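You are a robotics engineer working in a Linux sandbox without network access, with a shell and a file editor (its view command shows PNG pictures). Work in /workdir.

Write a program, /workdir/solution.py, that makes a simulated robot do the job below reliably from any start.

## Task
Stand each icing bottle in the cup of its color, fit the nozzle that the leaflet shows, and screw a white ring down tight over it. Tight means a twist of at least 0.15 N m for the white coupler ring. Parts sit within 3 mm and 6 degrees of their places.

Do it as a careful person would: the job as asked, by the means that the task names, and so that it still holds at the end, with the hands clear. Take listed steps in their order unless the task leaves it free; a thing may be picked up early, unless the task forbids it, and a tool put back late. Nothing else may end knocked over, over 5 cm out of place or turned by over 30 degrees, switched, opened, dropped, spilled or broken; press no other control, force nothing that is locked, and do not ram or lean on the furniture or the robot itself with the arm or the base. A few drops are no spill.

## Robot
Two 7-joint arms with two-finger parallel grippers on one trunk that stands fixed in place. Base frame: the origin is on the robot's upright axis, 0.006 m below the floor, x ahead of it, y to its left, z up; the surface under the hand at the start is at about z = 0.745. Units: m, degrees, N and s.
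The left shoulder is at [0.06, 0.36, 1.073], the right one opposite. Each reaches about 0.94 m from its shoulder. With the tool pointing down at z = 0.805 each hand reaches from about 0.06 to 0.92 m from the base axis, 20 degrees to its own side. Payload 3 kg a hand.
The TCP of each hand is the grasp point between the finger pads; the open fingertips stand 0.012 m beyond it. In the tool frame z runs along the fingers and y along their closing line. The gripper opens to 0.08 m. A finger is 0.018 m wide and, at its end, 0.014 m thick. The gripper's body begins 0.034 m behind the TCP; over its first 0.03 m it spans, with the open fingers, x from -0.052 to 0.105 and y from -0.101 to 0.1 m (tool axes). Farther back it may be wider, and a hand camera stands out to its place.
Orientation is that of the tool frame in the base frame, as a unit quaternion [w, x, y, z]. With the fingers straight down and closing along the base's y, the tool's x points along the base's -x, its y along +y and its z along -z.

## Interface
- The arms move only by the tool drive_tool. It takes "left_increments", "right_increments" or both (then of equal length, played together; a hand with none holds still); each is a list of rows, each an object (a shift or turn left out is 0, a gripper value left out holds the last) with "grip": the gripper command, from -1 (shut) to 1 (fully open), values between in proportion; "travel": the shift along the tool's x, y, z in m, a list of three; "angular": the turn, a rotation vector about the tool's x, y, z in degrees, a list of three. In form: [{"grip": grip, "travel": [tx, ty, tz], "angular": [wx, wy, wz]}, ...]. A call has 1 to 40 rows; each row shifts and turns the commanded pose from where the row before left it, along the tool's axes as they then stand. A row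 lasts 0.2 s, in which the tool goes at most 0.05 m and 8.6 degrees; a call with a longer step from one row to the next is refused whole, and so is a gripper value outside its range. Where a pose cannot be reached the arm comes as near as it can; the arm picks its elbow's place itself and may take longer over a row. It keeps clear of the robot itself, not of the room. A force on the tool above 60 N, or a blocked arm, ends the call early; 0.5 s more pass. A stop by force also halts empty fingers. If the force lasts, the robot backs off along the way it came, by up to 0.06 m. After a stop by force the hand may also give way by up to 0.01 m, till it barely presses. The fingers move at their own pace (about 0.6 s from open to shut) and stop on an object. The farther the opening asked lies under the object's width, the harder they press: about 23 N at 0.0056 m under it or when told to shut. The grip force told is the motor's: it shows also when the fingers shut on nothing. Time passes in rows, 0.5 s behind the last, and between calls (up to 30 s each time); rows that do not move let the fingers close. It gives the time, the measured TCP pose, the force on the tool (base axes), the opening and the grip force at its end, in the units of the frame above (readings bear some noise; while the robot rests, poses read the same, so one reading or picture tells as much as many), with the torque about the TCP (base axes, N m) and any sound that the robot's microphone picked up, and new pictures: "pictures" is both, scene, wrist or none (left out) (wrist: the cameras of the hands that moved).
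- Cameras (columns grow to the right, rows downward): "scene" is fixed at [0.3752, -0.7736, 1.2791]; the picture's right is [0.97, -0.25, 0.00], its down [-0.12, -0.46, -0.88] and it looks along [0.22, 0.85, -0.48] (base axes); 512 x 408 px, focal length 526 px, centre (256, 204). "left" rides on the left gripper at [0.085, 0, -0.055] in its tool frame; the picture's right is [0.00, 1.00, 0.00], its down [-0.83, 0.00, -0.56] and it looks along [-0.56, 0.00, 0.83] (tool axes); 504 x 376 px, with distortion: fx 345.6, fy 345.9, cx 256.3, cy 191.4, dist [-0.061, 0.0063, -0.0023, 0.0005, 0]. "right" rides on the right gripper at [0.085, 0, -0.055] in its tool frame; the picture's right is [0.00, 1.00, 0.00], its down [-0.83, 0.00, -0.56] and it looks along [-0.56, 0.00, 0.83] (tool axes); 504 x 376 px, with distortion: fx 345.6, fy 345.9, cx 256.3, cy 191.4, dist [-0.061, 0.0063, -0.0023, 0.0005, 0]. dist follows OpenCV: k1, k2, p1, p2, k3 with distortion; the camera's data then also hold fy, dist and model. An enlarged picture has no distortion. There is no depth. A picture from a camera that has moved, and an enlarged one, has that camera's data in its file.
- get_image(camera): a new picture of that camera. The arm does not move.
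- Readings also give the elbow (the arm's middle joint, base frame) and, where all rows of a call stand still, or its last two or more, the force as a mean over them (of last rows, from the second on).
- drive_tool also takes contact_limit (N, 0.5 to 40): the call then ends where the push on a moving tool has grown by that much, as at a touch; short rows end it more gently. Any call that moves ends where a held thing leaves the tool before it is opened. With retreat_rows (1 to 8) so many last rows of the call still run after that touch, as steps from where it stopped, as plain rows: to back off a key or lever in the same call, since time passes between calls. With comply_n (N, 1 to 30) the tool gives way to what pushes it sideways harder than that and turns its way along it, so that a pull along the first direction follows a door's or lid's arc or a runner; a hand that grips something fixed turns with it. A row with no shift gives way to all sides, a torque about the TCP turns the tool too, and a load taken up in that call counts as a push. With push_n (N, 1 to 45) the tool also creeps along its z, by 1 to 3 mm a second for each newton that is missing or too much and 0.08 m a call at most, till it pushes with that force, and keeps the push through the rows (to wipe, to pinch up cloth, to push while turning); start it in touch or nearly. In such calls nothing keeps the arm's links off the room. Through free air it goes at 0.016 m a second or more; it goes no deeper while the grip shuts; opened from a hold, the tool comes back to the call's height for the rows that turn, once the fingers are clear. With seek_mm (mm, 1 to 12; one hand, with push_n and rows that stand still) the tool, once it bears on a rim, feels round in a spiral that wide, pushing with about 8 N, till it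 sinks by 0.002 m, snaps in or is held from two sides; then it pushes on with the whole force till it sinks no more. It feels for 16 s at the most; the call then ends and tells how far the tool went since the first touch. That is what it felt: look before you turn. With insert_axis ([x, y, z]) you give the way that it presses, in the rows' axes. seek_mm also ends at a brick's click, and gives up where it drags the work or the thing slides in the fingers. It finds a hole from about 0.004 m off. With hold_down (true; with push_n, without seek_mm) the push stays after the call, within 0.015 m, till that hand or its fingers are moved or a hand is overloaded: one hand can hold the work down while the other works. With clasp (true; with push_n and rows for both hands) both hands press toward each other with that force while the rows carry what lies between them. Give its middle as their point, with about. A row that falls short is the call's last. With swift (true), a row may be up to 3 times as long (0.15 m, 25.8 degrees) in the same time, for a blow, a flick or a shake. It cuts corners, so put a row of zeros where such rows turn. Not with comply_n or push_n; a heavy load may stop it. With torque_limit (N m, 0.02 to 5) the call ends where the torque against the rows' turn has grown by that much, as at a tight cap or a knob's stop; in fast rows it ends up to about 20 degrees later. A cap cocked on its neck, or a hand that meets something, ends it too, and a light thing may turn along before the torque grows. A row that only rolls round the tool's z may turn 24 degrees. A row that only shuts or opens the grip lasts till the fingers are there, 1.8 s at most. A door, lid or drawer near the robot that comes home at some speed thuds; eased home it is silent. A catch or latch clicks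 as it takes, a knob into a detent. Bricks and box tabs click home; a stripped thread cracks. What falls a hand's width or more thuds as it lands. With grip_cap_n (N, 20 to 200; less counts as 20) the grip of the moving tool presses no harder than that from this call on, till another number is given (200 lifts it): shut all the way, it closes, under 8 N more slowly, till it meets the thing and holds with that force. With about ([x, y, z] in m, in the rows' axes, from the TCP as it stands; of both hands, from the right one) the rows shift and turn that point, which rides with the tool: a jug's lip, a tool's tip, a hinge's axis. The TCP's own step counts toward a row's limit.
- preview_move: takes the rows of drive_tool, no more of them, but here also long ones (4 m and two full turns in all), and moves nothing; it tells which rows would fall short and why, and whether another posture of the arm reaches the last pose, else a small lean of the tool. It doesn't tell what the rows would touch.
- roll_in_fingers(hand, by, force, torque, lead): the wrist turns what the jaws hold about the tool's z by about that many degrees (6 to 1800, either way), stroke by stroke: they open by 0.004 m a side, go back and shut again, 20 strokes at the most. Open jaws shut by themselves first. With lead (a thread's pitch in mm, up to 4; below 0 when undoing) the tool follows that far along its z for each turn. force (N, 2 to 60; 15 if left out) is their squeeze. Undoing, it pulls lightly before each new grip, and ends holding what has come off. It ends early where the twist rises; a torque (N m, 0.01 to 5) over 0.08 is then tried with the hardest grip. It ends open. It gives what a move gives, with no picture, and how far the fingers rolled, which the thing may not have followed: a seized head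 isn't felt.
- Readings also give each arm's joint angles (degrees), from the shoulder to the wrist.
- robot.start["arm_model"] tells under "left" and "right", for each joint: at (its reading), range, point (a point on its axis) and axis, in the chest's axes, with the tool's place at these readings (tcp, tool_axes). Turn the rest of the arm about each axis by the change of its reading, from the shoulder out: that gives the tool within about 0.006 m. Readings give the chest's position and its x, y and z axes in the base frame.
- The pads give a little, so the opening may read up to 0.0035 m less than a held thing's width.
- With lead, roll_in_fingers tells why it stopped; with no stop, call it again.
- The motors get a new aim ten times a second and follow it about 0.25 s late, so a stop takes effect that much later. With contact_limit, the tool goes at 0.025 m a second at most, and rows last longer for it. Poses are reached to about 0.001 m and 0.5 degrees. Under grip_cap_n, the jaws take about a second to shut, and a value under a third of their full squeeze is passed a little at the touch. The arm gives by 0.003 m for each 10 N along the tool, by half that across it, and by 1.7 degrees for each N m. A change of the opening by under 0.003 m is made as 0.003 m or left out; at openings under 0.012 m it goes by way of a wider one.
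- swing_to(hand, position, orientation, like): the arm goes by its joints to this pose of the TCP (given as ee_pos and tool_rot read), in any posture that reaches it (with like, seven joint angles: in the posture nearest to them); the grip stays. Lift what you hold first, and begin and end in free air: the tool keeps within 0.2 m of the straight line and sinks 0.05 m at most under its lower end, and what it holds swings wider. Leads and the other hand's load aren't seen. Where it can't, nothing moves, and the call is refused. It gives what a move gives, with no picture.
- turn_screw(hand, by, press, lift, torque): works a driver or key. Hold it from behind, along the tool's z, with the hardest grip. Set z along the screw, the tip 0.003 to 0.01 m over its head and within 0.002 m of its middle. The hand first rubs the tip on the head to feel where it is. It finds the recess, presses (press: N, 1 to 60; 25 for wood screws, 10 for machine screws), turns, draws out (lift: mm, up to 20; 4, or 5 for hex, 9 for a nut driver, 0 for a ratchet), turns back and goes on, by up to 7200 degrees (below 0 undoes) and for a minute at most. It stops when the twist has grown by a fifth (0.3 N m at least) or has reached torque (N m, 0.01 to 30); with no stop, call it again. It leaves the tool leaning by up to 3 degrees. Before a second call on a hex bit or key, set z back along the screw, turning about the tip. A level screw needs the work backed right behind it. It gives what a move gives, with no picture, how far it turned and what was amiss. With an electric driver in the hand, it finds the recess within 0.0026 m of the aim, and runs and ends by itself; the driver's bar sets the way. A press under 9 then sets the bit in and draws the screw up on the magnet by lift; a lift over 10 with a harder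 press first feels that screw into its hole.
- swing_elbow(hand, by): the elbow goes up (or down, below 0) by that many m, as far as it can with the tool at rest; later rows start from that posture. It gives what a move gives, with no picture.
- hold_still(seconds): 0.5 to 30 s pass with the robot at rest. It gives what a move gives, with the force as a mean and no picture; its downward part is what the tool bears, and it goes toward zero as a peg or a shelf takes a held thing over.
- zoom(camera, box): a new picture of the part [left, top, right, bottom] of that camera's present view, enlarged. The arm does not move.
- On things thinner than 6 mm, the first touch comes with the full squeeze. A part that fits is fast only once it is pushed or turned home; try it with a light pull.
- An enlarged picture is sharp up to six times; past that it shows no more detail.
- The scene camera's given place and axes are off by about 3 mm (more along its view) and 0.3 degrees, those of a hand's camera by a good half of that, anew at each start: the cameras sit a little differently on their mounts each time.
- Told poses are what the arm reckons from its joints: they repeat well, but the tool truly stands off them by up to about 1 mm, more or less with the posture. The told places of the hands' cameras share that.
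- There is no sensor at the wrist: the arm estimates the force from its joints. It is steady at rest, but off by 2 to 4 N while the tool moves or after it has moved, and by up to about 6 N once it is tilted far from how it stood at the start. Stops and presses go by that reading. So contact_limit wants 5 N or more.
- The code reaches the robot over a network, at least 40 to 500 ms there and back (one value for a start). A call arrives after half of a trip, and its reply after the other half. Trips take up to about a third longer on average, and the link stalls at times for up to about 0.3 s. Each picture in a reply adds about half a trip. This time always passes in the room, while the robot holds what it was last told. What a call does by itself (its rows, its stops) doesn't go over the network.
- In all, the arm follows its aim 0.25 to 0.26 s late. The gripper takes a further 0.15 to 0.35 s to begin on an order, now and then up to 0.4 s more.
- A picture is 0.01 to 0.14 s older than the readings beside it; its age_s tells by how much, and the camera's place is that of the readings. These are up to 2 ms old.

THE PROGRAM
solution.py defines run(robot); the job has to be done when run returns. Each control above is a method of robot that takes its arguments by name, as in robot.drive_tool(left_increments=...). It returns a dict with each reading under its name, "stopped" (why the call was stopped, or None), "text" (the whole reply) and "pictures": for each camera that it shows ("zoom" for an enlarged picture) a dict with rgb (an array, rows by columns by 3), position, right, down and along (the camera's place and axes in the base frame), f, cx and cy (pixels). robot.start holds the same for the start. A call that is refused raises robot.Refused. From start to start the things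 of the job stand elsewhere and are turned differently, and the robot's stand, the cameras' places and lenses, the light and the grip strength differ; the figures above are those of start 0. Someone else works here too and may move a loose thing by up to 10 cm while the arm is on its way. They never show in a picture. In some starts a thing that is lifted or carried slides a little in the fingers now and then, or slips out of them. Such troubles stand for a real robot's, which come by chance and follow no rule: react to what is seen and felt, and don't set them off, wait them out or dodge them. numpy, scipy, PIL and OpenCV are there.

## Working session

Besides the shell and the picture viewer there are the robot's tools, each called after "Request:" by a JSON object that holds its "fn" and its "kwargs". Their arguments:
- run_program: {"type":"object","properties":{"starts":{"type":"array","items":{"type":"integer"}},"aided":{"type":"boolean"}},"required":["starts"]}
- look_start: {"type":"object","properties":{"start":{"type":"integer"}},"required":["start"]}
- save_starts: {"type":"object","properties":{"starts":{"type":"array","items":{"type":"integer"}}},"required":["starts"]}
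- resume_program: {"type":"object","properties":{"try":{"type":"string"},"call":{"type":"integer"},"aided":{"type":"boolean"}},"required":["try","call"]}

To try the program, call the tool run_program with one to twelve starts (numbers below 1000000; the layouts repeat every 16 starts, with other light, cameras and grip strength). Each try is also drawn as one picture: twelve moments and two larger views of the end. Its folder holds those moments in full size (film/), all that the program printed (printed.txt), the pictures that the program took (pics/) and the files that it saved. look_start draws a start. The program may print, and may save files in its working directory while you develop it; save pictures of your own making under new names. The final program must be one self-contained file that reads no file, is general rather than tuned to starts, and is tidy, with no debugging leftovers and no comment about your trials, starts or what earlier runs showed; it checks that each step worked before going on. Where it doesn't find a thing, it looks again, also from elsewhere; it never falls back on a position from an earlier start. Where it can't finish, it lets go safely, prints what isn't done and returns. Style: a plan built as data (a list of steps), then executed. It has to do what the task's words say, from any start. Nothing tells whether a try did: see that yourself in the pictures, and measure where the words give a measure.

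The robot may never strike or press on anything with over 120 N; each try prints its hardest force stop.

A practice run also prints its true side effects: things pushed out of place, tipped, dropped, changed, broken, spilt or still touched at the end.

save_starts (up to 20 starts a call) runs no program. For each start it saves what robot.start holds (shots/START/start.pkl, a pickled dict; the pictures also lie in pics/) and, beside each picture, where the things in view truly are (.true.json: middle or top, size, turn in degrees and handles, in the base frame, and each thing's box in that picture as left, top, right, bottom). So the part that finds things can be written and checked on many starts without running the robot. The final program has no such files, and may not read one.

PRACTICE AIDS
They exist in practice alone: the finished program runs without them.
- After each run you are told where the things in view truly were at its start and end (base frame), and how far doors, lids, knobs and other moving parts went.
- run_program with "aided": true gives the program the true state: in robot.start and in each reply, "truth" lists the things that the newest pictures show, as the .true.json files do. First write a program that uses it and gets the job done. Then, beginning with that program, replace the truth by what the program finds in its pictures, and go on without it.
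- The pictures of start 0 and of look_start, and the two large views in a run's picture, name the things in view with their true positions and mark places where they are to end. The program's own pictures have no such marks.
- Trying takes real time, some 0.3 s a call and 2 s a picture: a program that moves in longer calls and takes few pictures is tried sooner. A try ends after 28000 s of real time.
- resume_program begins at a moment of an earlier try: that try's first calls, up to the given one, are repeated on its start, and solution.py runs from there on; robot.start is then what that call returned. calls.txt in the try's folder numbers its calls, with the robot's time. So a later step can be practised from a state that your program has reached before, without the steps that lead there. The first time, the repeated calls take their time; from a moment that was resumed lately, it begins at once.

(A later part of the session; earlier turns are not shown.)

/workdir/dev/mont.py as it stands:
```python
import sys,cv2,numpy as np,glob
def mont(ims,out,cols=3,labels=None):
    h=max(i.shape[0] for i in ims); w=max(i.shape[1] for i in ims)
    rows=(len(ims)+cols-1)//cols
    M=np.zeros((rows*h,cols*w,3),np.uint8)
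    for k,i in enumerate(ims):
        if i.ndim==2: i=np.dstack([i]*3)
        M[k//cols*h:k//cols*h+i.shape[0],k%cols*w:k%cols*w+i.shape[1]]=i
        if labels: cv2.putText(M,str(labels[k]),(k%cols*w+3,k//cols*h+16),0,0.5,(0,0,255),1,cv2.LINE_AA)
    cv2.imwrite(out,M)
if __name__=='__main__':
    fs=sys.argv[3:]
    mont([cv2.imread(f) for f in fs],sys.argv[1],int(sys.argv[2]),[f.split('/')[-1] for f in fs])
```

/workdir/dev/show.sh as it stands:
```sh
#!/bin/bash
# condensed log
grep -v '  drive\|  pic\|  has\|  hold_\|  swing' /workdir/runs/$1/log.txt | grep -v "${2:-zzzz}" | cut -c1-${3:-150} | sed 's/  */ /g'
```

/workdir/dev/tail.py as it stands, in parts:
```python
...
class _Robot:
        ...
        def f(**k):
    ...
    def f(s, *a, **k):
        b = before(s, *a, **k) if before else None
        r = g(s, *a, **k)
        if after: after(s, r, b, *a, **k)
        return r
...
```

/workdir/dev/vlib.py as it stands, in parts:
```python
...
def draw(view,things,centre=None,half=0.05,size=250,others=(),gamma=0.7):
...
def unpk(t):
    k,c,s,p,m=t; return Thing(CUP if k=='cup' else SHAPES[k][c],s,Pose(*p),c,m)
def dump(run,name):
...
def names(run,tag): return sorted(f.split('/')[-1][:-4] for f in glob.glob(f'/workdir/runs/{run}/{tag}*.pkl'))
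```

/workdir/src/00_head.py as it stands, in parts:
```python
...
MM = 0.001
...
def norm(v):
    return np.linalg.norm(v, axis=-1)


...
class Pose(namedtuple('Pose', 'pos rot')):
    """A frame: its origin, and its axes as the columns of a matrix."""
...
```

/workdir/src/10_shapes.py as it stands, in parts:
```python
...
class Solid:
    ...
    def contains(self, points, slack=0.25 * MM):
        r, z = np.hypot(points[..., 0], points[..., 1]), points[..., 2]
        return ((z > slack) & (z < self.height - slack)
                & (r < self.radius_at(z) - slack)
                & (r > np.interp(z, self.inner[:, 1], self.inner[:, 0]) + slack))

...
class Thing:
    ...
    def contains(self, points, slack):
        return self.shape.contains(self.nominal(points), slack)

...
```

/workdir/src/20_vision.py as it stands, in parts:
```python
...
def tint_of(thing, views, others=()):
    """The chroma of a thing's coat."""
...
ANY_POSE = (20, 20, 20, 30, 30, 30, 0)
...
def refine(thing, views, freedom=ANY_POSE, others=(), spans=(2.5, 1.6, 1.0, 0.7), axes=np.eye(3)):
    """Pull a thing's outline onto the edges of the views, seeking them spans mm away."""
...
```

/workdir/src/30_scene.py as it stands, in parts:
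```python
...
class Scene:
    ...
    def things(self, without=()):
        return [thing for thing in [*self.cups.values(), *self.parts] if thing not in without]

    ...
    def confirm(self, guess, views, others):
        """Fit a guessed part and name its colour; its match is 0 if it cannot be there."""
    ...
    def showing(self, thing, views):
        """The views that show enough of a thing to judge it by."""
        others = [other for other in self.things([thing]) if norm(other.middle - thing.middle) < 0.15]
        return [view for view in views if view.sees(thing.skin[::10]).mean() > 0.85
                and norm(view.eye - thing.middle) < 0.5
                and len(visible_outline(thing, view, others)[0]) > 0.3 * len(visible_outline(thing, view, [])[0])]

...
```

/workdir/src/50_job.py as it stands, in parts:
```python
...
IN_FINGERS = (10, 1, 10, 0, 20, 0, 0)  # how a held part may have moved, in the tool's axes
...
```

Request:
{"fn": "run_program", "kwargs": {"starts": [109,110], "aided": true}}

```text
start 109: the program crashed; ended at 1518 s after 850 calls; force stops 0; side effects: none; picture: runs/021_start109/film.png
truly, at the start (base frame, m): pink icing bottle middle [0.758, 0.171, 0.783], turned -14.0 degrees; gold star nozzle middle [0.42, -0.051, 0.761], turned -139.0 degrees; yellow icing bottle middle [0.767, 0.263, 0.783], turned 10.0 degrees; silver round nozzle middle [0.804, -0.26, 0.761], turned 26.0 degrees; green icing bottle middle [0.452, 0.237, 0.783], turned 96.0 degrees; blue ribbon nozzle middle [0.526, -0.371, 0.761], turned -165.0 degrees; white coupler ring middle [0.565, -0.269, 0.749], turned -124.0 degrees; white coupler ring middle [0.531, -0.195, 0.749], turned -83.0 degrees; white coupler ring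 middle [0.516, 0.015, 0.749], turned 2.0 degrees; nozzle peg board middle [0.72, -0.211, 0.75], turned -93.0 degrees
truly, at the end (base frame, m): pink icing bottle middle [0.649, 0.125, 0.787], turned -13.0 degrees; gold star nozzle middle [0.649, 0.125, 0.841], turned -103.0 degrees; yellow icing bottle middle [0.643, 0.044, 0.787], turned 70.0 degrees; silver round nozzle middle [0.643, 0.044, 0.841], turned 164.0 degrees; green icing bottle middle [0.64, -0.039, 0.787], turned 81.0 degrees; blue ribbon nozzle middle [0.64, -0.039, 0.841], turned -165.0 degrees; white coupler ring middle [0.565, -0.269, 0.749], turned -124.0 degrees; white coupler ring middle [0.643, 0.044, 0.818], turned 172.0 degrees; white coupler ring middle [0.649, 0.125, 0.828], turned 17.0 degrees; leaflet middle [0.946, 0.094, 0.864], turned -90.0 degrees; nozzle peg board middle [0.72, -0.211, 0.75], turned -93.0 degrees
Traceback (most recent call last):
  File "solution.py", line 1668, in run
    _run(_Robot(robot))
    ~~~~^^^^^^^^^^^^^^^
  File "solution.py", line 1594, in run
    if not attempt(step.name, step.action):
           ~~~~~~~^^^^^^^^^^^^^^^^^^^^^^^^
  File "solution.py", line 1581, in attempt
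    action()
    ~~~~~~^^
  File "solution.py", line 1633, in f
    r = g(s, *a, **k)
  File "solution.py", line 1539, in tighten
    self.inspect(place, [arm])
    ~~~~~~~~~~~~^^^^^^^^^^^^^^
  File "solution.py", line 1263, in inspect
    self.scene.update(self.views_of(point, 0.18, 2, arms=arms))
    ~~~~~~~~~~~~~~~~~^^^^^^^^^^^^^^^^^^^^^^^^^^^^^^^^^^^^^^^^^^
  File "solution.py", line 1633, in f
    r = g(s, *a, **k)
  File "solution.py", line 874, in update
    self.discover(views)
    ~~~~~~~~~~~~~^^^^^^^
  File "solution.py", line 848, in discover
    for part in self.seek(kind, views, spots, levels, axes[kind]) if len(spots) else ():
                ~~~~~~~~~^^^^^^^^^^^^^^^^^^^^^^^^^^^^^^^^^^^^^^^^
  File "solution.py", line 827, in seek
    for guess in search.best(shape, self.scale, spots, levels, axes, 12)]
                 ~~~~~~~~~~~^^^^^^^^^^^^^^^^^^^^^^^^^^^^^^^^^^^^^^^^^^^^
  File "solution.py", line 576, in best
    middles = np.c_[spots[spot], np.array(levels)[level] + scale * shape.droop(axes)[way]]
                    ~~~~~^^^^^^
IndexError: arrays used as indices must be of integer (or boolean) type

start 110: the program crashed; ended at 302 s after 233 calls; force stops 0; side effects: none; picture: runs/021_start110/film.png
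truly, at the start (base frame, m): pink icing bottle middle [0.718, -0.018, 0.776], turned -67.0 degrees; gold star nozzle middle [0.714, -0.232, 0.754], turned 137.0 degrees; yellow icing bottle middle [0.498, 0.122, 0.776], turned -7.0 degrees; silver round nozzle middle [0.389, -0.323, 0.754], turned 21.0 degrees; green icing bottle middle [0.704, -0.158, 0.776], turned 68.0 degrees; blue ribbon nozzle middle [0.709, -0.298, 0.754], turned -177.0 degrees; white coupler ring middle [0.454, -0.148, 0.741], turned 71.0 degrees; white coupler ring middle [0.476, -0.397, 0.741], turned 46.0 degrees; white coupler ring middle [0.582, -0.607, 0.741], turned -69.0 degrees; nozzle peg board middle [0.631, -0.392, 0.742], turned -97.0 degrees; leaflet middle [0.875, -0.262, 0.863], turned -104.0 degrees
truly, at the end (base frame, m): pink icing bottle middle [0.584, -0.047, 0.781], turned -69.0 degrees; gold star nozzle middle [0.584, -0.047, 0.837], turned 151.0 degrees; yellow icing bottle middle [0.574, -0.132, 0.781], turned -7.0 degrees; green icing bottle middle [0.563, -0.218, 0.781], turned 70.0 degrees; blue ribbon nozzle middle [0.41, -0.355, 0.744], turned 97.0 degrees; white coupler ring middle [0.454, -0.148, 0.741], turned 71.0 degrees; white coupler ring middle [0.476, -0.397, 0.741], turned 46.0 degrees; white coupler ring middle [0.582, -0.607, 0.741], turned -69.0 degrees; nozzle peg board middle [0.631, -0.392, 0.742], turned -97.0 degrees; leaflet middle [0.875, -0.262, 0.863], turned -104.0 degrees
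Traceback (most recent call last):
  File "solution.py", line 1668, in run
    _run(_Robot(robot))
    ~~~~^^^^^^^^^^^^^^^
  File "solution.py", line 1594, in run
    if not attempt(step.name, step.action):
           ~~~~~~~^^^^^^^^^^^^^^^^^^^^^^^^
  File "solution.py", line 1581, in attempt
    action()
    ~~~~~~^^
  File "solution.py", line 1633, in f
    r = g(s, *a, **k)
  File "solution.py", line 1499, in fit
    self.inspect(part.middle)
    ~~~~~~~~~~~~^^^^^^^^^^^^^
  File "solution.py", line 1263, in inspect
    self.scene.update(self.views_of(point, 0.18, 2, arms=arms))
    ~~~~~~~~~~~~~~~~~^^^^^^^^^^^^^^^^^^^^^^^^^^^^^^^^^^^^^^^^^^
  File "solution.py", line 1633, in f
    r = g(s, *a, **k)
  File "solution.py", line 874, in update
    self.discover(views)
    ~~~~~~~~~~~~~^^^^^^^
  File "solution.py", line 848, in discover
    for part in self.seek(kind, views, spots, levels, axes[kind]) if len(spots) else ():
                ~~~~~~~~~^^^^^^^^^^^^^^^^^^^^^^^^^^^^^^^^^^^^^^^^
  File "solution.py", line 827, in seek
    for guess in search.best(shape, self.scale, spots, levels, axes, 12)]
                 ~~~~~~~~~~~^^^^^^^^^^^^^^^^^^^^^^^^^^^^^^^^^^^^^^^^^^^^
  File "solution.py", line 576, in best
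    middles = np.c_[spots[spot], np.array(levels)[level] + scale * shape.droop(axes)[way]]
                    ~~~~~^^^^^^
IndexError: arrays used as indices must be of integer (or boolean) type
```

```bash
cd /workdir; dev/show.sh 021_start109 'seen.*cup\|seen.*bottle\|PUT' 140 | sed -n '/fit nozzle pink/,$p' | cut -d' ' -f2,5- | head -90
```

```text
132 == fit nozzle pink
140 seen gold nozzle [419.3 -51.5 760.5] t0 m0.68 err[-0.7 -0.5 -0.5]/0 d [-0.6 -1.2 -0.6]
140 PICK left cost 0.08 pitch 0 lean 0 twist 56 open 51 at [419.3 -51.5 754.8] tilt 0
152 inhand True gold nozzle [648.7 125.8 872.3] t0 m0.73 err[-1.3 -1.2 0.3]/0 slid [-0.3 -0.2 -0.9] 0.0
158 lower True aim [ 0. -0.2] end [ 0.4 -0.1 0. ]
164 LOST gold nozzle [649.1 125.4 840. ] t0 m0.73 err[ 0.1 -0.6 -1. ]/0
164 seen white ring [516.1 15.7 750.5] t0 m0.71 err[0.1 0.7 1.5]/0 d [0.7 1.2 2.5]
164 == fit nozzle pink
164 == search nozzle gold
170 seen white ring [515.1 14.9 749.4] t0 m0.73 err[-0.9 -0.1 0.4]/0 d [-0.9 -0.8 -1.2]
170 == survey
201 table 0.7406 scale 0.973 [array([ 2. , -0.2, -0.4]), array([-1.8, 0.1, 2.4])]
201 == fit nozzle pink
201 == search nozzle gold
201 == survey
233 table 0.7406 scale 0.973 [array([ 2. , -0.2, -0.4]), array([-1.8, 0.1, 2.4])]
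233 == fit nozzle pink
233 == search nozzle gold
233 == survey
266 table 0.7406 scale 0.973 [array([ 2. , -0.2, -0.4]), array([-1.8, 0.1, 2.4])]
266 == fit nozzle pink
266 == search nozzle gold
266 == survey
298 table 0.7406 scale 0.973 [array([ 2. , -0.2, -0.4]), array([-1.8, 0.1, 2.4])]
298 == fit nozzle pink
298 == search nozzle gold
298 == survey
330 table 0.7406 scale 0.973 [array([ 2. , -0.2, -0.4]), array([-1.8, 0.1, 2.4])]
330 == fit nozzle pink
330 == search nozzle gold
330 == survey
363 table 0.7406 scale 0.973 [array([ 2. , -0.2, -0.4]), array([-1.8, 0.1, 2.4])]
363 == fit nozzle pink
363 == search nozzle gold
363 == survey
395 table 0.7406 scale 0.973 [array([ 2. , -0.2, -0.4]), array([-1.8, 0.1, 2.4])]
395 == fit nozzle pink
395 == search nozzle gold
395 == survey
427 table 0.7406 scale 0.973 [array([ 2. , -0.2, -0.4]), array([-1.8, 0.1, 2.4])]
427 == fit nozzle pink
427 == search nozzle gold
427 == survey
460 table 0.7406 scale 0.973 [array([ 2. , -0.2, -0.4]), array([-1.8, 0.1, 2.4])]
460 == fit nozzle pink
460 == search nozzle gold
460 == survey
492 table 0.7406 scale 0.973 [array([ 2. , -0.2, -0.4]), array([-1.8, 0.1, 2.4])]
492 == fit nozzle pink
492 == search nozzle gold
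492 == survey
524 table 0.7406 scale 0.973 [array([ 2. , -0.2, -0.4]), array([-1.8, 0.1, 2.4])]
524 == fit nozzle pink
524 == search nozzle gold
524 == survey
557 table 0.7406 scale 0.973 [array([ 2. , -0.2, -0.4]), array([-1.8, 0.1, 2.4])]
557 == fit nozzle pink
557 == search nozzle gold
557 == survey
589 table 0.7406 scale 0.973 [array([ 2. , -0.2, -0.4]), array([-1.8, 0.1, 2.4])]
589 == fit nozzle yellow
598 seen silver nozzle [ 804.4 -258.8 763.1] t0 m0.74 err[0.4 1.2 2.1]/0 d [-2.1 0.2 2.5]
598 PICK right cost 0.19 pitch 0 lean 0 twist 83 open 51 at [ 804.4 -258.8 757.4] tilt 0
610 inhand True silver nozzle [644.9 43.9 869.8] t0 m0.75 err[ 0.9 0.9 -0.2]/0 slid [-1.9 -0.1 2. ] 0.0
618 lower True aim [-1.1 0.7] end [0.9 0.3 0.2]
624 seen silver nozzle [642.4 44.2 842.1] t0 m0.73 err[-0.6 1.2 1.1]/0 d [-2.3 -0.8 2. ]
624 NEW gold nozzle [648.8 126.2 842.5] t0 m0.67 err[-0.2 0.2 1.5]/0
624 == fit nozzle green
631 seen blue nozzle [ 526.9 -370.3 763.2] t0 m0.69 err[0.9 0.7 2.2]/0 d [-1.2 -0.4 3.1]
631 PICK right cost 0.08 pitch 0 lean 0 twist 74 open 51 at [ 526.9 -370.3 757.5] tilt 0
645 inhand True blue nozzle [639.8 -39.8 870. ] t0 m0.72 err[ 0.8 0.2 -0. ]/0 slid [-0.7 -0.2 1.7] 0.0
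654 lower True aim [0.9 1.3] end [0.1 0. 0.2]
660 seen silver nozzle [642.7 43. 843. ] t0 m0.74 err[-0.3 0. 2. ]/0 d [ 0.3 -1.1 0.9]
660 seen blue nozzle [640.3 -37.4 842.1] t0 m0.68 err[0.3 1.6 1.1]/0 d [-0.6 1.2 2. ]
660 == fit bottle green
664 seen blue nozzle [639.6 -38.2 841.9] t0 m0.67 err[-0.4 0.8 0.9]/0 d [-0.6 -0.8 -0.3]
664 == fit ring pink
670 seen white ring [515.4 14.7 750.3] t0 m0.74 err[-0.6 -0.3 1.3]/0 d [ 0.3 -0.2 0.9]
670 PICK left cost 0.13 pitch 0 lean 0 twist -52 open 67 at [515.4 14.7 760.5] tilt 0
684 inhand True white ring [648.3 125.8 891.3] t0 m0.66 err[-0.7 -0.2 -0.7]/0 slid [0. 0. 2.2] 0.0
693 lower True aim [ 0. -0.3] end [ 0.7 -0.3 0.1]
699 LOST gold nozzle [648.8 126.2 842.5] t0 m0.67 err[-0.2 1.2 1.5]/0
699 seen silver nozzle [642. 43.5 840.6] t0 m0.71 err[-1. 0.5 -0.4]/0 d [-0.7 0.5 -2.4]
699 seen white ring [647.7 125.1 827.7] t0 m0.59 err[-1.3 0.1 -0.3]/0 d [-1.3 -0.2 0.2]
699 == fit ring yellow
704 seen white ring [ 565. -268.1 750.1] t0 m0.72 err[-0. 0.9 1.1]/0 d [-2.1 0.3 2.2]
704 seen white ring [ 531. -194.3 750.1] t0 m0.75 err[0. 0.7 1.1]/0 d [-1.1 -0.5 1.4]
704 PICK right cost 0.18 pitch 0 lean 0 twist 94 open 67 at [ 531. -194.3 760.3] tilt 0
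715 inhand True white ring [642.8 44.7 890.8] t1 m0.66 err[ 0.8 0.7 -0.2]/1 slid [-0.3 0.1 1.8] 0.0
724 lower True aim [ 2.4 -0.5] end [ 0. -0.2 2.1]
```

```bash
cd /workdir && dev/show.sh 021_start110 'seen.*cup\|seen.*bottle\|PUT\|PICK' 140 | cut -d' ' -f2,5- | head -24; grep 'has.*nozzle' runs/021_start110/log.txt
```

```text
2 == survey
28 table 0.7310 scale 1.024 [array([-0.7, -2.4, 5.5]), array([-0.8, 1.7, 1.6])]
28 == read_leaflet
30 leaflet {'pink': 'gold', 'yellow': 'silver', 'green': 'blue'}
30 == fit bottle pink
45 inhand True pink bottle [586.3 -42.4 819. ] t0 m0.72 err[ 1.3 3.6 -2. ]/0 slid [-3.7 0.1 2.7] 0.0
51 lower True aim [-1.8 -1.9] end [-0. 0.9 -1.6]
57 == fit bottle yellow
76 inhand True yellow bottle [ 578.5 -129.1 818.9] t4 m0.82 err[ 4.5 2.9 -5.1]/0 slid [-6.2 0.2 3.3] 3.8
85 lower True aim [-6.3 -2.6] end [ 1.6 0.3 -1.7]
91 == fit bottle green
96 seen gold nozzle [ 713.6 -231.5 753.7] t0 m0.63 err[-0.4 0.5 -0.3]/0 d [-1.8 0.5 2.5]
109 inhand True green bottle [ 565.8 -215.4 818.1] t3 m0.77 err[ 2.8 4.6 -3.9]/0 slid [-5.6 0. 3.7] 3.0
115 lower True aim [-3.3 -2.3] end [ 0.2 1.5 -1.3]
121 seen white ring [ 454.8 -147.4 740.8] t0 m0.70 err[ 0.8 0.6 -0.2]/0 d [-0.1 0.6 3.5]
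121 == fit nozzle pink
128 seen blue nozzle [ 708.4 -297.4 755.5] t0 m0.81 err[-0.6 0.6 1.5]/0 d [-1.3 1.1 2.7]
128 seen gold nozzle [ 713.6 -231.6 754.1] t0 m0.68 err[-0.4 0.4 0.1]/0 d [ 0. -0.1 0.4]
142 inhand True gold nozzle [583.3 -44.7 866.9] t0 m0.73 err[ 1.3 1.3 -1.1]/0 slid [-2.1 -0. 1.6] 0.0
151 lower True aim [ 0.3 -1.1] end [ 0.4 0.8 -1.2]
157 LOST gold nozzle [584. -45. 835.] t0 m0.73 err[ 0. 2. -2.]/0
157 == fit nozzle pink
157 == search nozzle gold
163 NEW gold nozzle [584.1 -46.1 837.2] t0 m0.65 err[0.1 0.9 0.2]/0
  28   25.3     7   has blue nozzle [ 709.7 -298.6  752.8] t0 m0.59 err[ 0.7 -0.6 -1.2]/0
  28   25.3     7   has silver nozzle [ 389.4 -323.5  752.8] t0 m0.59 err[ 0.4 -0.5 -1.2]/0
  28   25.3     7   has gold nozzle [ 715.4 -232.1  751.2] t0 m0.57 err[ 1.4 -0.1 -2.8]/0
```

```bash
cd /workdir && awk '$1>=128 && $1<=142' runs/021_start110/log.txt | cut -c1-150 | sed 's/  */ /g'; grep -B1 PUT runs/021_start110/log.txt | grep -o ' w [0-9.]*' | tr '\n' ' '; dev/show.sh 021_start109 'seen.*cup\|PUT' 140 | awk '$1>=724' | cut -d' ' -f2,5- | head -40; cd dev; cat > u1.py <<'E'
from vlib import *
run,n=sys.argv[1:3]
V,S,d=dump(run,n if n.startswith('upd') else names(run,'upd')[int(n)]); ims=[]
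for p in S.parts:
    sh=S.showing(p,V)
    if len(sh)<2: continue
    o=[x for x in S.things([p]) if norm(x.middle-p.middle)<0.15]; f=refine(p,sh,ANY_POSE,o); c=S.confirm(p,sh,o)
    print(p,'->',c,'m %.2f %.2f'%(f.match,c.match),'tilt %.0f'%c.tilt,np.round(tint_of(f,sh,o),2),[round(float(x.contains(c.skin,2*MM).mean()),3) for x in o],(c.middle*1e3).round(1))
    if c.match<0.5: ims+=[draw(v,[p,c],p.middle,0.045,300,o) for v in sh]
if ims: mont(ims,'v.png',4)
E
ls ../runs/021_start109/upd* | xargs -n1 basename | tr '\n' ' '; python u1.py 021_start109 7
```

```text
 128 157.5 11 pic 35
 128 157.5 11 seen blue nozzle [ 708.4 -297.4 755.5] t0 m0.81 err[-0.6 0.6 1.5]/0 d [-1.3 1.1 2.7]
 128 157.5 11 seen gold nozzle [ 713.6 -231.6 754.1] t0 m0.68 err[-0.4 0.4 0.1]/0 d [ 0. -0.1 0.4]
 128 157.5 11 PICK right cost 0.12 pitch 0 lean 0 twist 11 open 52 at [ 713.6 -231.6 747.3] tilt 0
 129 158.7 11 drive r 1 [0.7058, -0.2454, 0.8512] F [-1.7, -1.0, -0.9] Tz -0.12 w 0.0769 j [2, 35, 7, 102, -6, 43, -45] ey -0.34 
 130 159.7 11 drive r 2 [0.7135, -0.2316, 0.8509] F [-0.6, -0.5, 1.3] Tz -0.07 w 0.0769 j [6, 36, 5, 100, -4, 43, -31] ey -0.32 
 131 160.6 11 drive r 2 [0.7138, -0.2313, 0.8032] F [-0.9, 0.0, 0.3] Tz -0.07 w 0.0769 j [6, 41, 5, 99, -4, 39, -30] ey -0.32 
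 132 162.6 11 drive r 1 [0.713, -0.2314, 0.8024] F [0.2, -0.2, 0.3] Tz -0.11 w 0.0528 j [6, 41, 5, 99, -4, 38, -30] ey -0.32 
 133 162.6 11 pic 36
 134 164.1 11 hold_ r 0 [0.713, -0.2314, 0.8024] F [0.2, -0.3, 0.4] Tz -0.11 w 0.0528 j [6, 41, 5, 99, -4, 38, -30] ey -0.32 
 135 167.1 11 drive r 12 cl [0.7147, -0.2319, 0.7475] F [-1.4, 0.7, 0.8] Tz -0.04 w 0.0528 j [7, 48, 4, 96, -5, 35, -30] ey -0.32 
 136 168.3 11 hold_ r 0 [0.7148, -0.2319, 0.7477] F [-1.3, 0.7, 0.8] Tz -0.03 w 0.0528 j [7, 48, 4, 96, -5, 35, -30] ey -0.32 
 137 169.1 11 drive r 1 [0.7131, -0.2321, 0.7468] F [-1.0, -0.3, 0.4] Tz -0.08 w 0.0528 j [7, 48, 4, 96, -5, 35, -30] ey -0.32 
 138 170.6 11 hold_ r 0 [0.7132, -0.2317, 0.7471] F [-1.0, -0.2, 0.5] Tz -0.09 w 0.0528 j [7, 48, 4, 96, -5, 35, -30] ey -0.32 
 139 172.8 11 drive r 1 [0.7132, -0.2317, 0.7471] F [-1.0, -0.1, 0.4] Tz -0.09 w 0.0261 j [7, 48, 4, 96, -5, 35, -30] ey -0.32 
 139 172.8 11 PUT right cost 0.01 pitch 0 lean 0 twist 16 open 52 at [583.5 -45.9 829.9] tilt 0
 140 173.9 11 drive r 2 [0.713, -0.2318, 0.8306] F [-0.8, -1.5, -0.6] Tz -0.07 w 0.0261 j [6, 38, 5, 99, -5, 42, -30] ey -0.32 
 141 175.5 11 drive r 5 [0.5824, -0.0472, 0.8612] F [0.3, -1.7, 0.9] Tz 0.03 w 0.0261 j [19, 27, 12, 114, -9, 38, -23] ey -0.27 
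 142 175.5 11 pic 37
 142 175.5 11 inhand True gold nozzle [583.3 -44.7 866.9] t0 m0.73 err[ 1.3 1.3 -1.1]/0 slid [-2.1 -0. 1.6] 0.0
 w 0.0485  w 0.0482  w 0.0479  w 0.0261  w 0.0257  w 0.0254 724 lower True aim [ 2.4 -0.5] end [ 0. -0.2 2.1]
730 seen pink bottle [648.6 125.1 788.4] t0 m0.46 err[-0.4 0.1 1.4]/0 d [0.9 0.1 0.1]
730 seen yellow bottle [643.5 45. 788.6] t0 m0.71 err[0.5 1. 1.6]/0 d [1. 1. 1.8]
730 seen green bottle [639.8 -37.3 787.6] t0 m0.80 err[-0.2 1.7 0.6]/0 d [ 0.7 0.9 -0.3]
730 seen silver nozzle [643. 44.6 841.4] t0 m0.72 err[-0. 0.6 0.4]/0 d [1. 1.2 0.8]
730 seen blue nozzle [639.9 -37. 842. ] t0 m0.75 err[-0.1 2. 1. ]/0 d [0.2 1.2 0.1]
730 seen white ring [648.6 125.1 829.4] t0 m0.62 err[-0.4 0.1 1.4]/0 d [0.9 0.1 1.7]
730 seen white ring [643.3 44.8 828.9] t0 m0.79 err[0.3 0.8 0.9]/0 d [-1.9 0.8 1.2]
730 == tighten yellow
744 turn sunk 2.2 z 845.9 F [0. 0.3 9.9] off [-0.6 -0.1]
753 turn sunk 2.3 z 843.7 F [ 0.6 -2.3 9.3] off [-0.6 -1.4]
766 turn sunk 2.5 z 841.3 F [ 0.9 1. 10.8] off [-0.9 -0.3]
777 turn sunk 2.5 z 838.6 F [-3.8 -1.7 14.3] off [-1. -0.9]
787 turn sunk 1.0 z 837.5 F [ 0. -3.1 12.6] off [ 1.1 -1.7]
798 turn sunk 0.1 z 837.6 F [ 2.4 0.3 24. ] off [ 1.7 -0.5]
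808 turn sunk 0.0 z 837.6 F [ 2.9 -5.9 39.9] off [ 0.9 -1.7]
818 turn sunk 0.0 z 837.5 F [ 1.2 -8.4 52.5] off [ 0.9 -2.2]
850 Traceback (most recent call last):
File 1668, in run
_run(_Robot(robot))
~~~~^^^^^^^^^^^^^^^
File 1594, in run
if step.action):
~~~~~~~^^^^^^^^^^^^^^^^^^^^^^^^
File 1581, in attempt
action()
~~~~~~^^
File 1633, in f
r *a, **k)
File 1539, in tighten
self.inspect(place,
~~~~~~~~~~~~^^^^^^^^^^^^^^
File 1263, in inspect
self.scene.update(self.views_of(point, arms=arms))
~~~~~~~~~~~~~~~~~^^^^^^^^^^^^^^^^^^^^^^^^^^^^^^^^^^^^^^^^^^
File 1633, in f
r *a, **k)
File 874, in update
self.discover(views)
~~~~~~~~~~~~~^^^^^^^
upd017.pkl upd019.pkl upd023.pkl upd025.pkl upd029.pkl upd031.pkl upd035.pkl upd037.pkl upd041.pkl upd044.pkl upd202.pkl upd206.pkl upd208.pkl upd212.pkl upd214.pkl upd216.pkl upd220.pkl upd222.pkl upd226.pkl upd228.pkl gold nozzle -> gold nozzle m 0.71 0.68 tilt 0 (-0.18-0.8j) [0.0] [419.3 -51.5 760.5]
```

View /workdir/runs/021_start110/film.png

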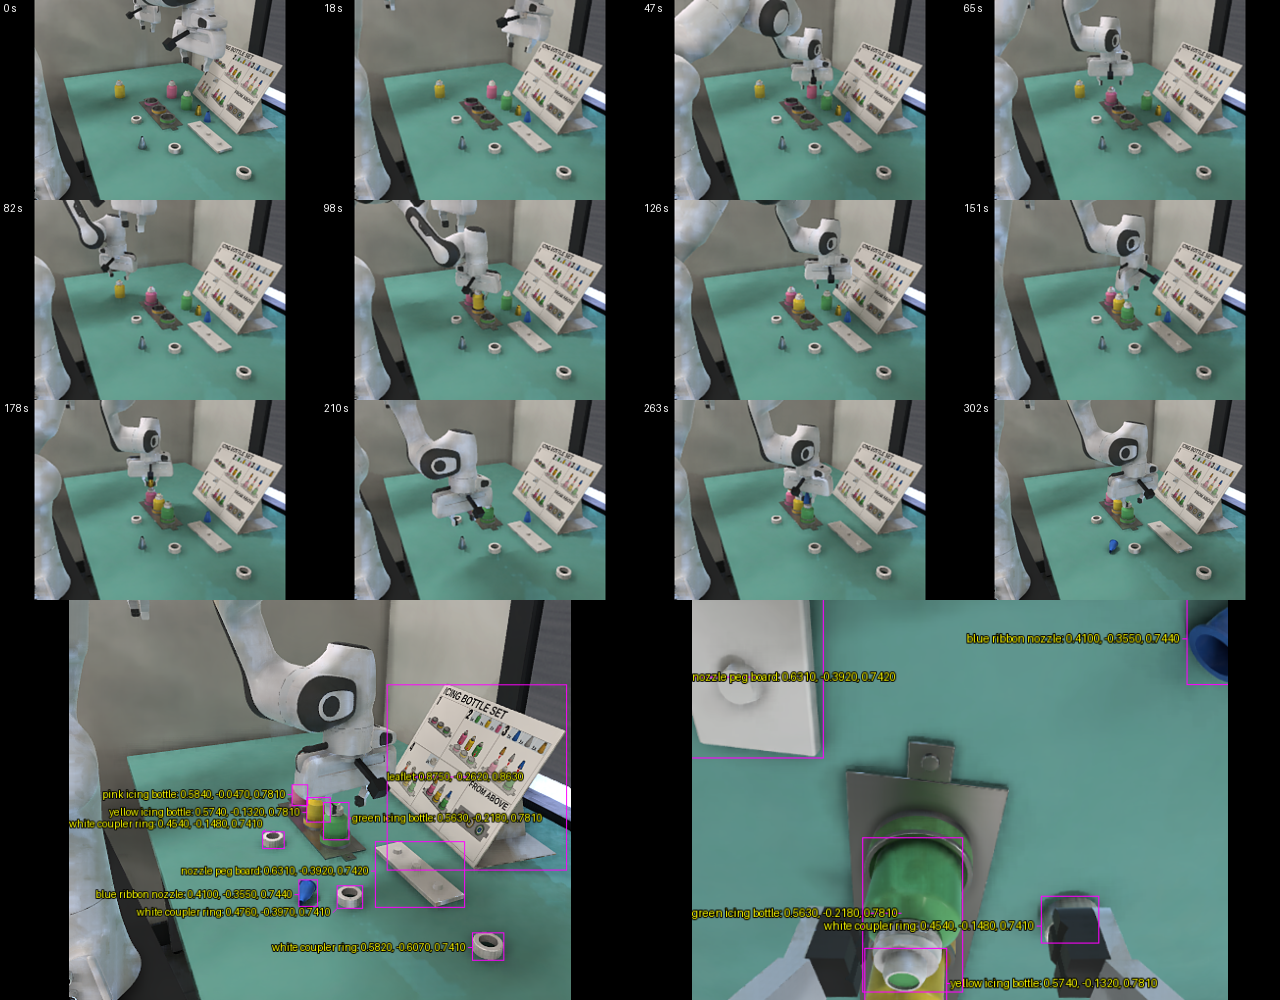

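```bash
cd /workdir && sed -n '/fit nozzle green/,/Traceback/p' runs/021_start110/log.txt | sed -n '/PUT/,$p' | grep -v 'seen.*cup\|seen.*bottle' | cut -c1-220 | sed 's/  */ /g; s/ j \[.*ey [-0-9.]*//' | head -34; awk '$1>=818 && $1<=845' runs/021_start109/log.txt | grep -o 'Tz [-0-9.]*' | cut -c4- | tr '\n' ' '; cd dev; python u1.py 021_start109 upd041; cp v.png v1.png;  python u1.py 021_start109 upd220
```

```text
 204 252.9 17 PUT right cost 0.01 pitch 0 lean 0 twist 31 open 52 at [ 562.5 -217.5 829.8] tilt 0
 205 254.2 17 drive r 3 [0.7079, -0.2989, 0.8453] F [-0.1, -0.2, -0.2] Tz -0.11 w 0.0254 
 206 255.6 17 drive r 4 [0.5629, -0.2175, 0.8622] F [0.9, -0.5, -0.4] Tz -0.07 w 0.0254 
 207 255.6 17 pic 52
 207 255.6 17 inhand True blue nozzle [ 568. -214. 863.5] t0 m0.70 err[ 5. 3. -5.5]/0 slid [-6.1 0. 6.3] 0.0
 208 256.7 17 drive r 1 [0.5585, -0.22, 0.8632] F [1.5, -0.1, -0.5] Tz -0.14 w 0.0254 
 209 257.8 17 drive r 3 cl [0.5576, -0.2201, 0.8492] F [0.5, 0.4, 0.1] Tz -0.09 w 0.0254 
 210 259.1 17 hold_ r 0 [0.5574, -0.2201, 0.8495] F [0.3, 0.5, 0.6] Tz -0.09 w 0.0254 
 211 259.9 17 drive r 1 [0.5572, -0.22, 0.8505] F [0.7, 0.2, -0.5] Tz -0.13 w 0.0254 
 212 261.2 17 hold_ r 0 [0.5572, -0.2199, 0.8505] F [0.7, 0.3, -0.4] Tz -0.14 w 0.0254 
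 213 262.9 17 drive r 8 cl [0.5574, -0.2205, 0.8393] F [-0.9, -0.8, 2.2] Tz -0.14 w 0.0254 !! stopped in row 6 (right hand): the force on the tool changed by as much as was
 213 262.9 17 lower True aim [-5.4 -3. ] end [ 0. -0.5 3.5]
 214 264.3 17 drive r 1 [0.5574, -0.2204, 0.8393] F [-0.9, -0.9, 2.3] Tz -0.13 w 0.0525 
 215 265.5 17 drive r 3 [0.5565, -0.2201, 0.8939] F [1.0, 1.0, 0.0] Tz -0.09 w 0.0525 
 216 266.3 18 drive r 1 [0.5499, -0.2244, 0.9301] F [-0.1, -0.9, -0.3] Tz -0.06 w 0.0525 
 217 266.3 18 pic 53
 218 268.7 18 drive r 8 [0.5493, -0.2092, 0.9295] F [-0.3, -1.2, -0.9] Tz -0.08 w 0.0525 
 219 268.7 18 pic 54
 219 268.7 23 LOST blue nozzle [ 562.7 -217.5 839.8] t0 m0.70 err[152.7 137.5 95.8]/101
 219 268.7 23 seen silver nozzle [ 574. -133. 837.3] t0 m0.75 err[-0. -1. 0.3]/0 d [ 0.4 -0.9 0.2]
 219 268.7 23 == fit nozzle green
 219 268.7 23 == search nozzle blue
 220 274.8 23 drive r 2 [0.4812, -0.1703, 0.9595] F [0.0, 0.7, -0.8] Tz -0.06 w 0.0525 
 221 274.8 23 pic 55
 222 277.2 23 drive r 8 [0.4814, -0.2648, 0.9605] F [1.8, 1.2, -0.2] Tz -0.13 w 0.0525 
 223 277.2 23 pic 56
 224 279.5 23 drive r 8 [0.5639, -0.3114, 0.9594] F [-0.8, -0.1, 0.2] Tz -0.04 w 0.0525 
 225 279.5 23 pic 57
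 225 279.5 32 LOST silver nozzle [ 574. -133. 837.3] t0 m0.75 err[-0. -1. 0.3]/0
 225 279.5 32 seen white ring [ 454.7 -148.1 741.7] t0 m0.72 err[ 0.7 -0.1 0.7]/0 d [ 0.2 -0.8 0.1]
 225 279.5 32 NEW blue nozzle [ 410.9 -354. 745.5] t100 m0.59 err[0.9 1. 1.5]/101
 225 279.5 32 NEW silver nozzle [ 582.4 -441.5 767.8] t64 m0.51 err[ 8.4 -309.5 -69.2]/0
 225 279.5 32 == fit nozzle yellow
 226 290.1 32 drive r 4 [0.574, -0.4557, 0.8617] F [0.3, 0.8, -0.6] Tz -0.06 w 0.0525 
0.49 0.41 0.29 0.23 0.21 0.16 0.15 0.18 0.15 0.16 0.15 0.15 0.15 0.14 0.08 0.07 0.05 0.07 0.08 0.08 0.07 0.07 0.06 0.06 0.07 0.06 0.06 0.07 white ring -> white ring m 0.71 0.71 tilt 0 (-0.11-0.19j) [0.0, 0.0, 0.0, 0.0] [516.1  15.8 750.5]
pink bottle -> pink bottle m 0.78 0.79 tilt 0 (0.39+0.04j) [0.0, 0.0, 0.0, 0.0] [648.3 125.9 788.3]
yellow bottle -> yellow bottle m 0.70 0.70 tilt 0 (0.13-0.87j) [0.0, 0.0, 0.0, 0.0, 0.0, 0.0, 0.0] [642.4  44.2 787.5]
gold nozzle -> gold nozzle m 0.66 0.66 tilt 0 (-0.14-0.83j) [0.0, 0.0, 0.0, 0.0] [648.1 126.  840.1]
pink bottle -> pink bottle m 0.75 0.76 tilt 0 (0.44+0.07j) [0.0, 0.0, 0.0, 0.0, 0.0, 0.0] [647.7 125.1 788.3]
yellow bottle -> yellow bottle m 0.73 0.81 tilt 0 (0.14-0.89j) [0.0, 0.0, 0.0, 0.0, 0.0, 0.0, 0.0, 0.0, 0.0] [642.4  44.  786.9]
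silver nozzle -> silver nozzle m 0.70 0.00 tilt 0 (-0.27-0.13j) [0.0, 0.0, 0.0, 0.0, 0.083, 0.0, 0.0, 0.0, 0.0] [642.   43.5 840.5]
gold nozzle -> gold nozzle m 0.60 0.00 tilt 0 (0.05-0.81j) [0.0, 0.0, 0.121, 0.0, 0.0, 0.0] [648.2 125.  839.5]
white ring -> white ring m 0.76 0.79 tilt 0 (-0.04-0.17j) [0.0, 0.0, 0.0, 0.0, 0.0, 0.0] [647.7 125.  827.7]
```

```bash
cd /workdir/dev && cat > h1.py <<'E'
from vlib import *
ims=[]
for run,ns in (('021_start110',names('021_start110','hand')[2:]),('021_start109',names('021_start109','hand')[4:])):
  for n in ns:
    V,S,d=dump(run,n); h=unpk(d['held']); tool=Pose(*d['tool']); p=replace(h,pose=tool@h.pose)
    f=refine(p,V,IN_FINGERS[:4]+(0,0,0),axes=tool.rot); g=refine(p,V,(0,1,10,0,0,0,5),axes=tool.rot)
    print(n,p,'%.2f'%f.match,((f.middle-p.middle)@tool.rot*1e3).round(1),'%.2f'%g.match,((g.middle-p.middle)@tool.rot*1e3).round(1),g.scale/p.scale)
    ims.append(draw(V[0],[p],p.middle+0.01*tool.axis,0.04,330))
mont(ims,'v.png',4)
E
python h1.py;  awk '$1>=735 && $1<=818' ../runs/021_start109/log.txt | grep -o '\(drive\|hold_\) r [0-9]* \|[-0-9.]*\] Tz [-0-9.]*' | tr '\n' ' ' | sed 's/drive r/|d/g; s/hold_ r 0/|h/g; s/\] Tz//g'
```

```text
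hand031 green bottle 0.64 [-4.3  0.1  1.7] 0.65 [ 0.   0.1 -1.6] 0.9527881758114901
hand037 gold nozzle 0.74 [-2.7  0.   2.2] 0.74 [-0.   0.1  0.6] 0.9690923679751412
hand046 silver nozzle 0.74 [-1.5  0.1  0.7] 0.74 [-0.   0.1 -0.1] 0.9829254878984994
hand052 blue nozzle 0.73 [-4.2  0.1  4.4] 0.73 [0.  0.2 1.9] 0.9562821236539368
hand204 silver nozzle 0.75 [-1.9 -0.1  2. ] 0.75 [ 0.  -0.1  0.9] 0.9787674844226603
hand210 blue nozzle 0.73 [-1.  -0.2  2. ] 0.73 [-0.  -0.2  1.4] 0.9891444916645925
hand218 white ring 0.66 [-0.   0.   2.3] 0.66 [-0.   0.   2.3] 0.999977921903546
hand224 white ring 0.66 [-0.3  0.1  1.8] 0.67 [0.  0.1 1.6] 0.9962152162937927
|h  0.8 0.15 |d 1  1.8 0.16 |h  1.7 0.17 |d 1  -0.6 0.04 |h  -0.5 0.01 |d 1  0.0 0.07 |d 10  1.7 0.23 |d 2  12.2 0.21 |d 2  14.3 0.19 |d 20  9.9 0.24 |d 3  0.0 0.23 |d 1  -0.1 0.19 |d 13  -0.5 0.11 |h  -0.1 0.1 |d 1  0.4 0.13 |h  0.4 0.13 |d 10  2.3 0.15 |d 2  13.8 0.14 |d 20  9.7 0.19 |d 3  -0.1 0.16 |d 1  0.2 0.13 |d 13  1.2 0.11 |h  0.9 0.14 |d 1  -0.7 0.21 |h  -0.7 0.2 |d 1  0.6 0.21 |h  0.5 0.22 |d 1  1.7 0.21 |d 10  0.1 0.13 |d 2  12.1 0.15 |d 2  15.5 0.12 |d 20  12.5 0.15 |d 3  0.4 0.16 |d 1  1.1 0.09 |d 13  0.1 0.1 |h  0.5 0.13 |d 1  1.5 0.19 |h  1.4 0.17 |d 10  1.2 0.27 |d 2  12.0 0.25 |d 2  15.4 0.25 |d 2  18.2 0.27 |d 20  15.7 0.18 |d 3  1.1 0.13 |d 1  -0.1 0.14 |d 13  1.2 0.06 |h  -0.2 0.08 |d 1  0.2 0.15 |h  0.3 0.11 |d 10  0.7 0.12 |d 2  11.7 0.13 |d 2  15.8 0.1 |d 20  12.9 0.25 |d 3  0.6 0.11 |d 1  0.4 0.14 |d 13  1.4 0.08 |h  1.7 0.09 |d 1  1.9 0.17 |h  1.6 0.16 |d 10  1.2 0.16 |d 2  12.8 0.18 |d 2  23.7 0.18 |d 2  27.8 0.19 |d 7  25.6 0.37 |d 2  37.0 0.3 |d 2  39.9 0.26 |d 2  42.1 0.28 |d 2  42.5 0.21 |d 2  42.5 0.21 |d 2  40.0 0.23 |d 2  41.9 0.19 |d 2  42.6 0.21 |d 2  40.9 0.2 |d 7  41.5 0.53 |d 2  49.1 0.33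 |d 2  51.0 0.28 |d 2  52.3 0.24 |d 2  52.2 0.23 |d 2  50.7 0.25 |d 2  50.0 0.25 |d 2  52.2 0.21 |d 2  51.7 0.22 |d 2  53.4 0.2 |d 7  54.1 0.49 
```

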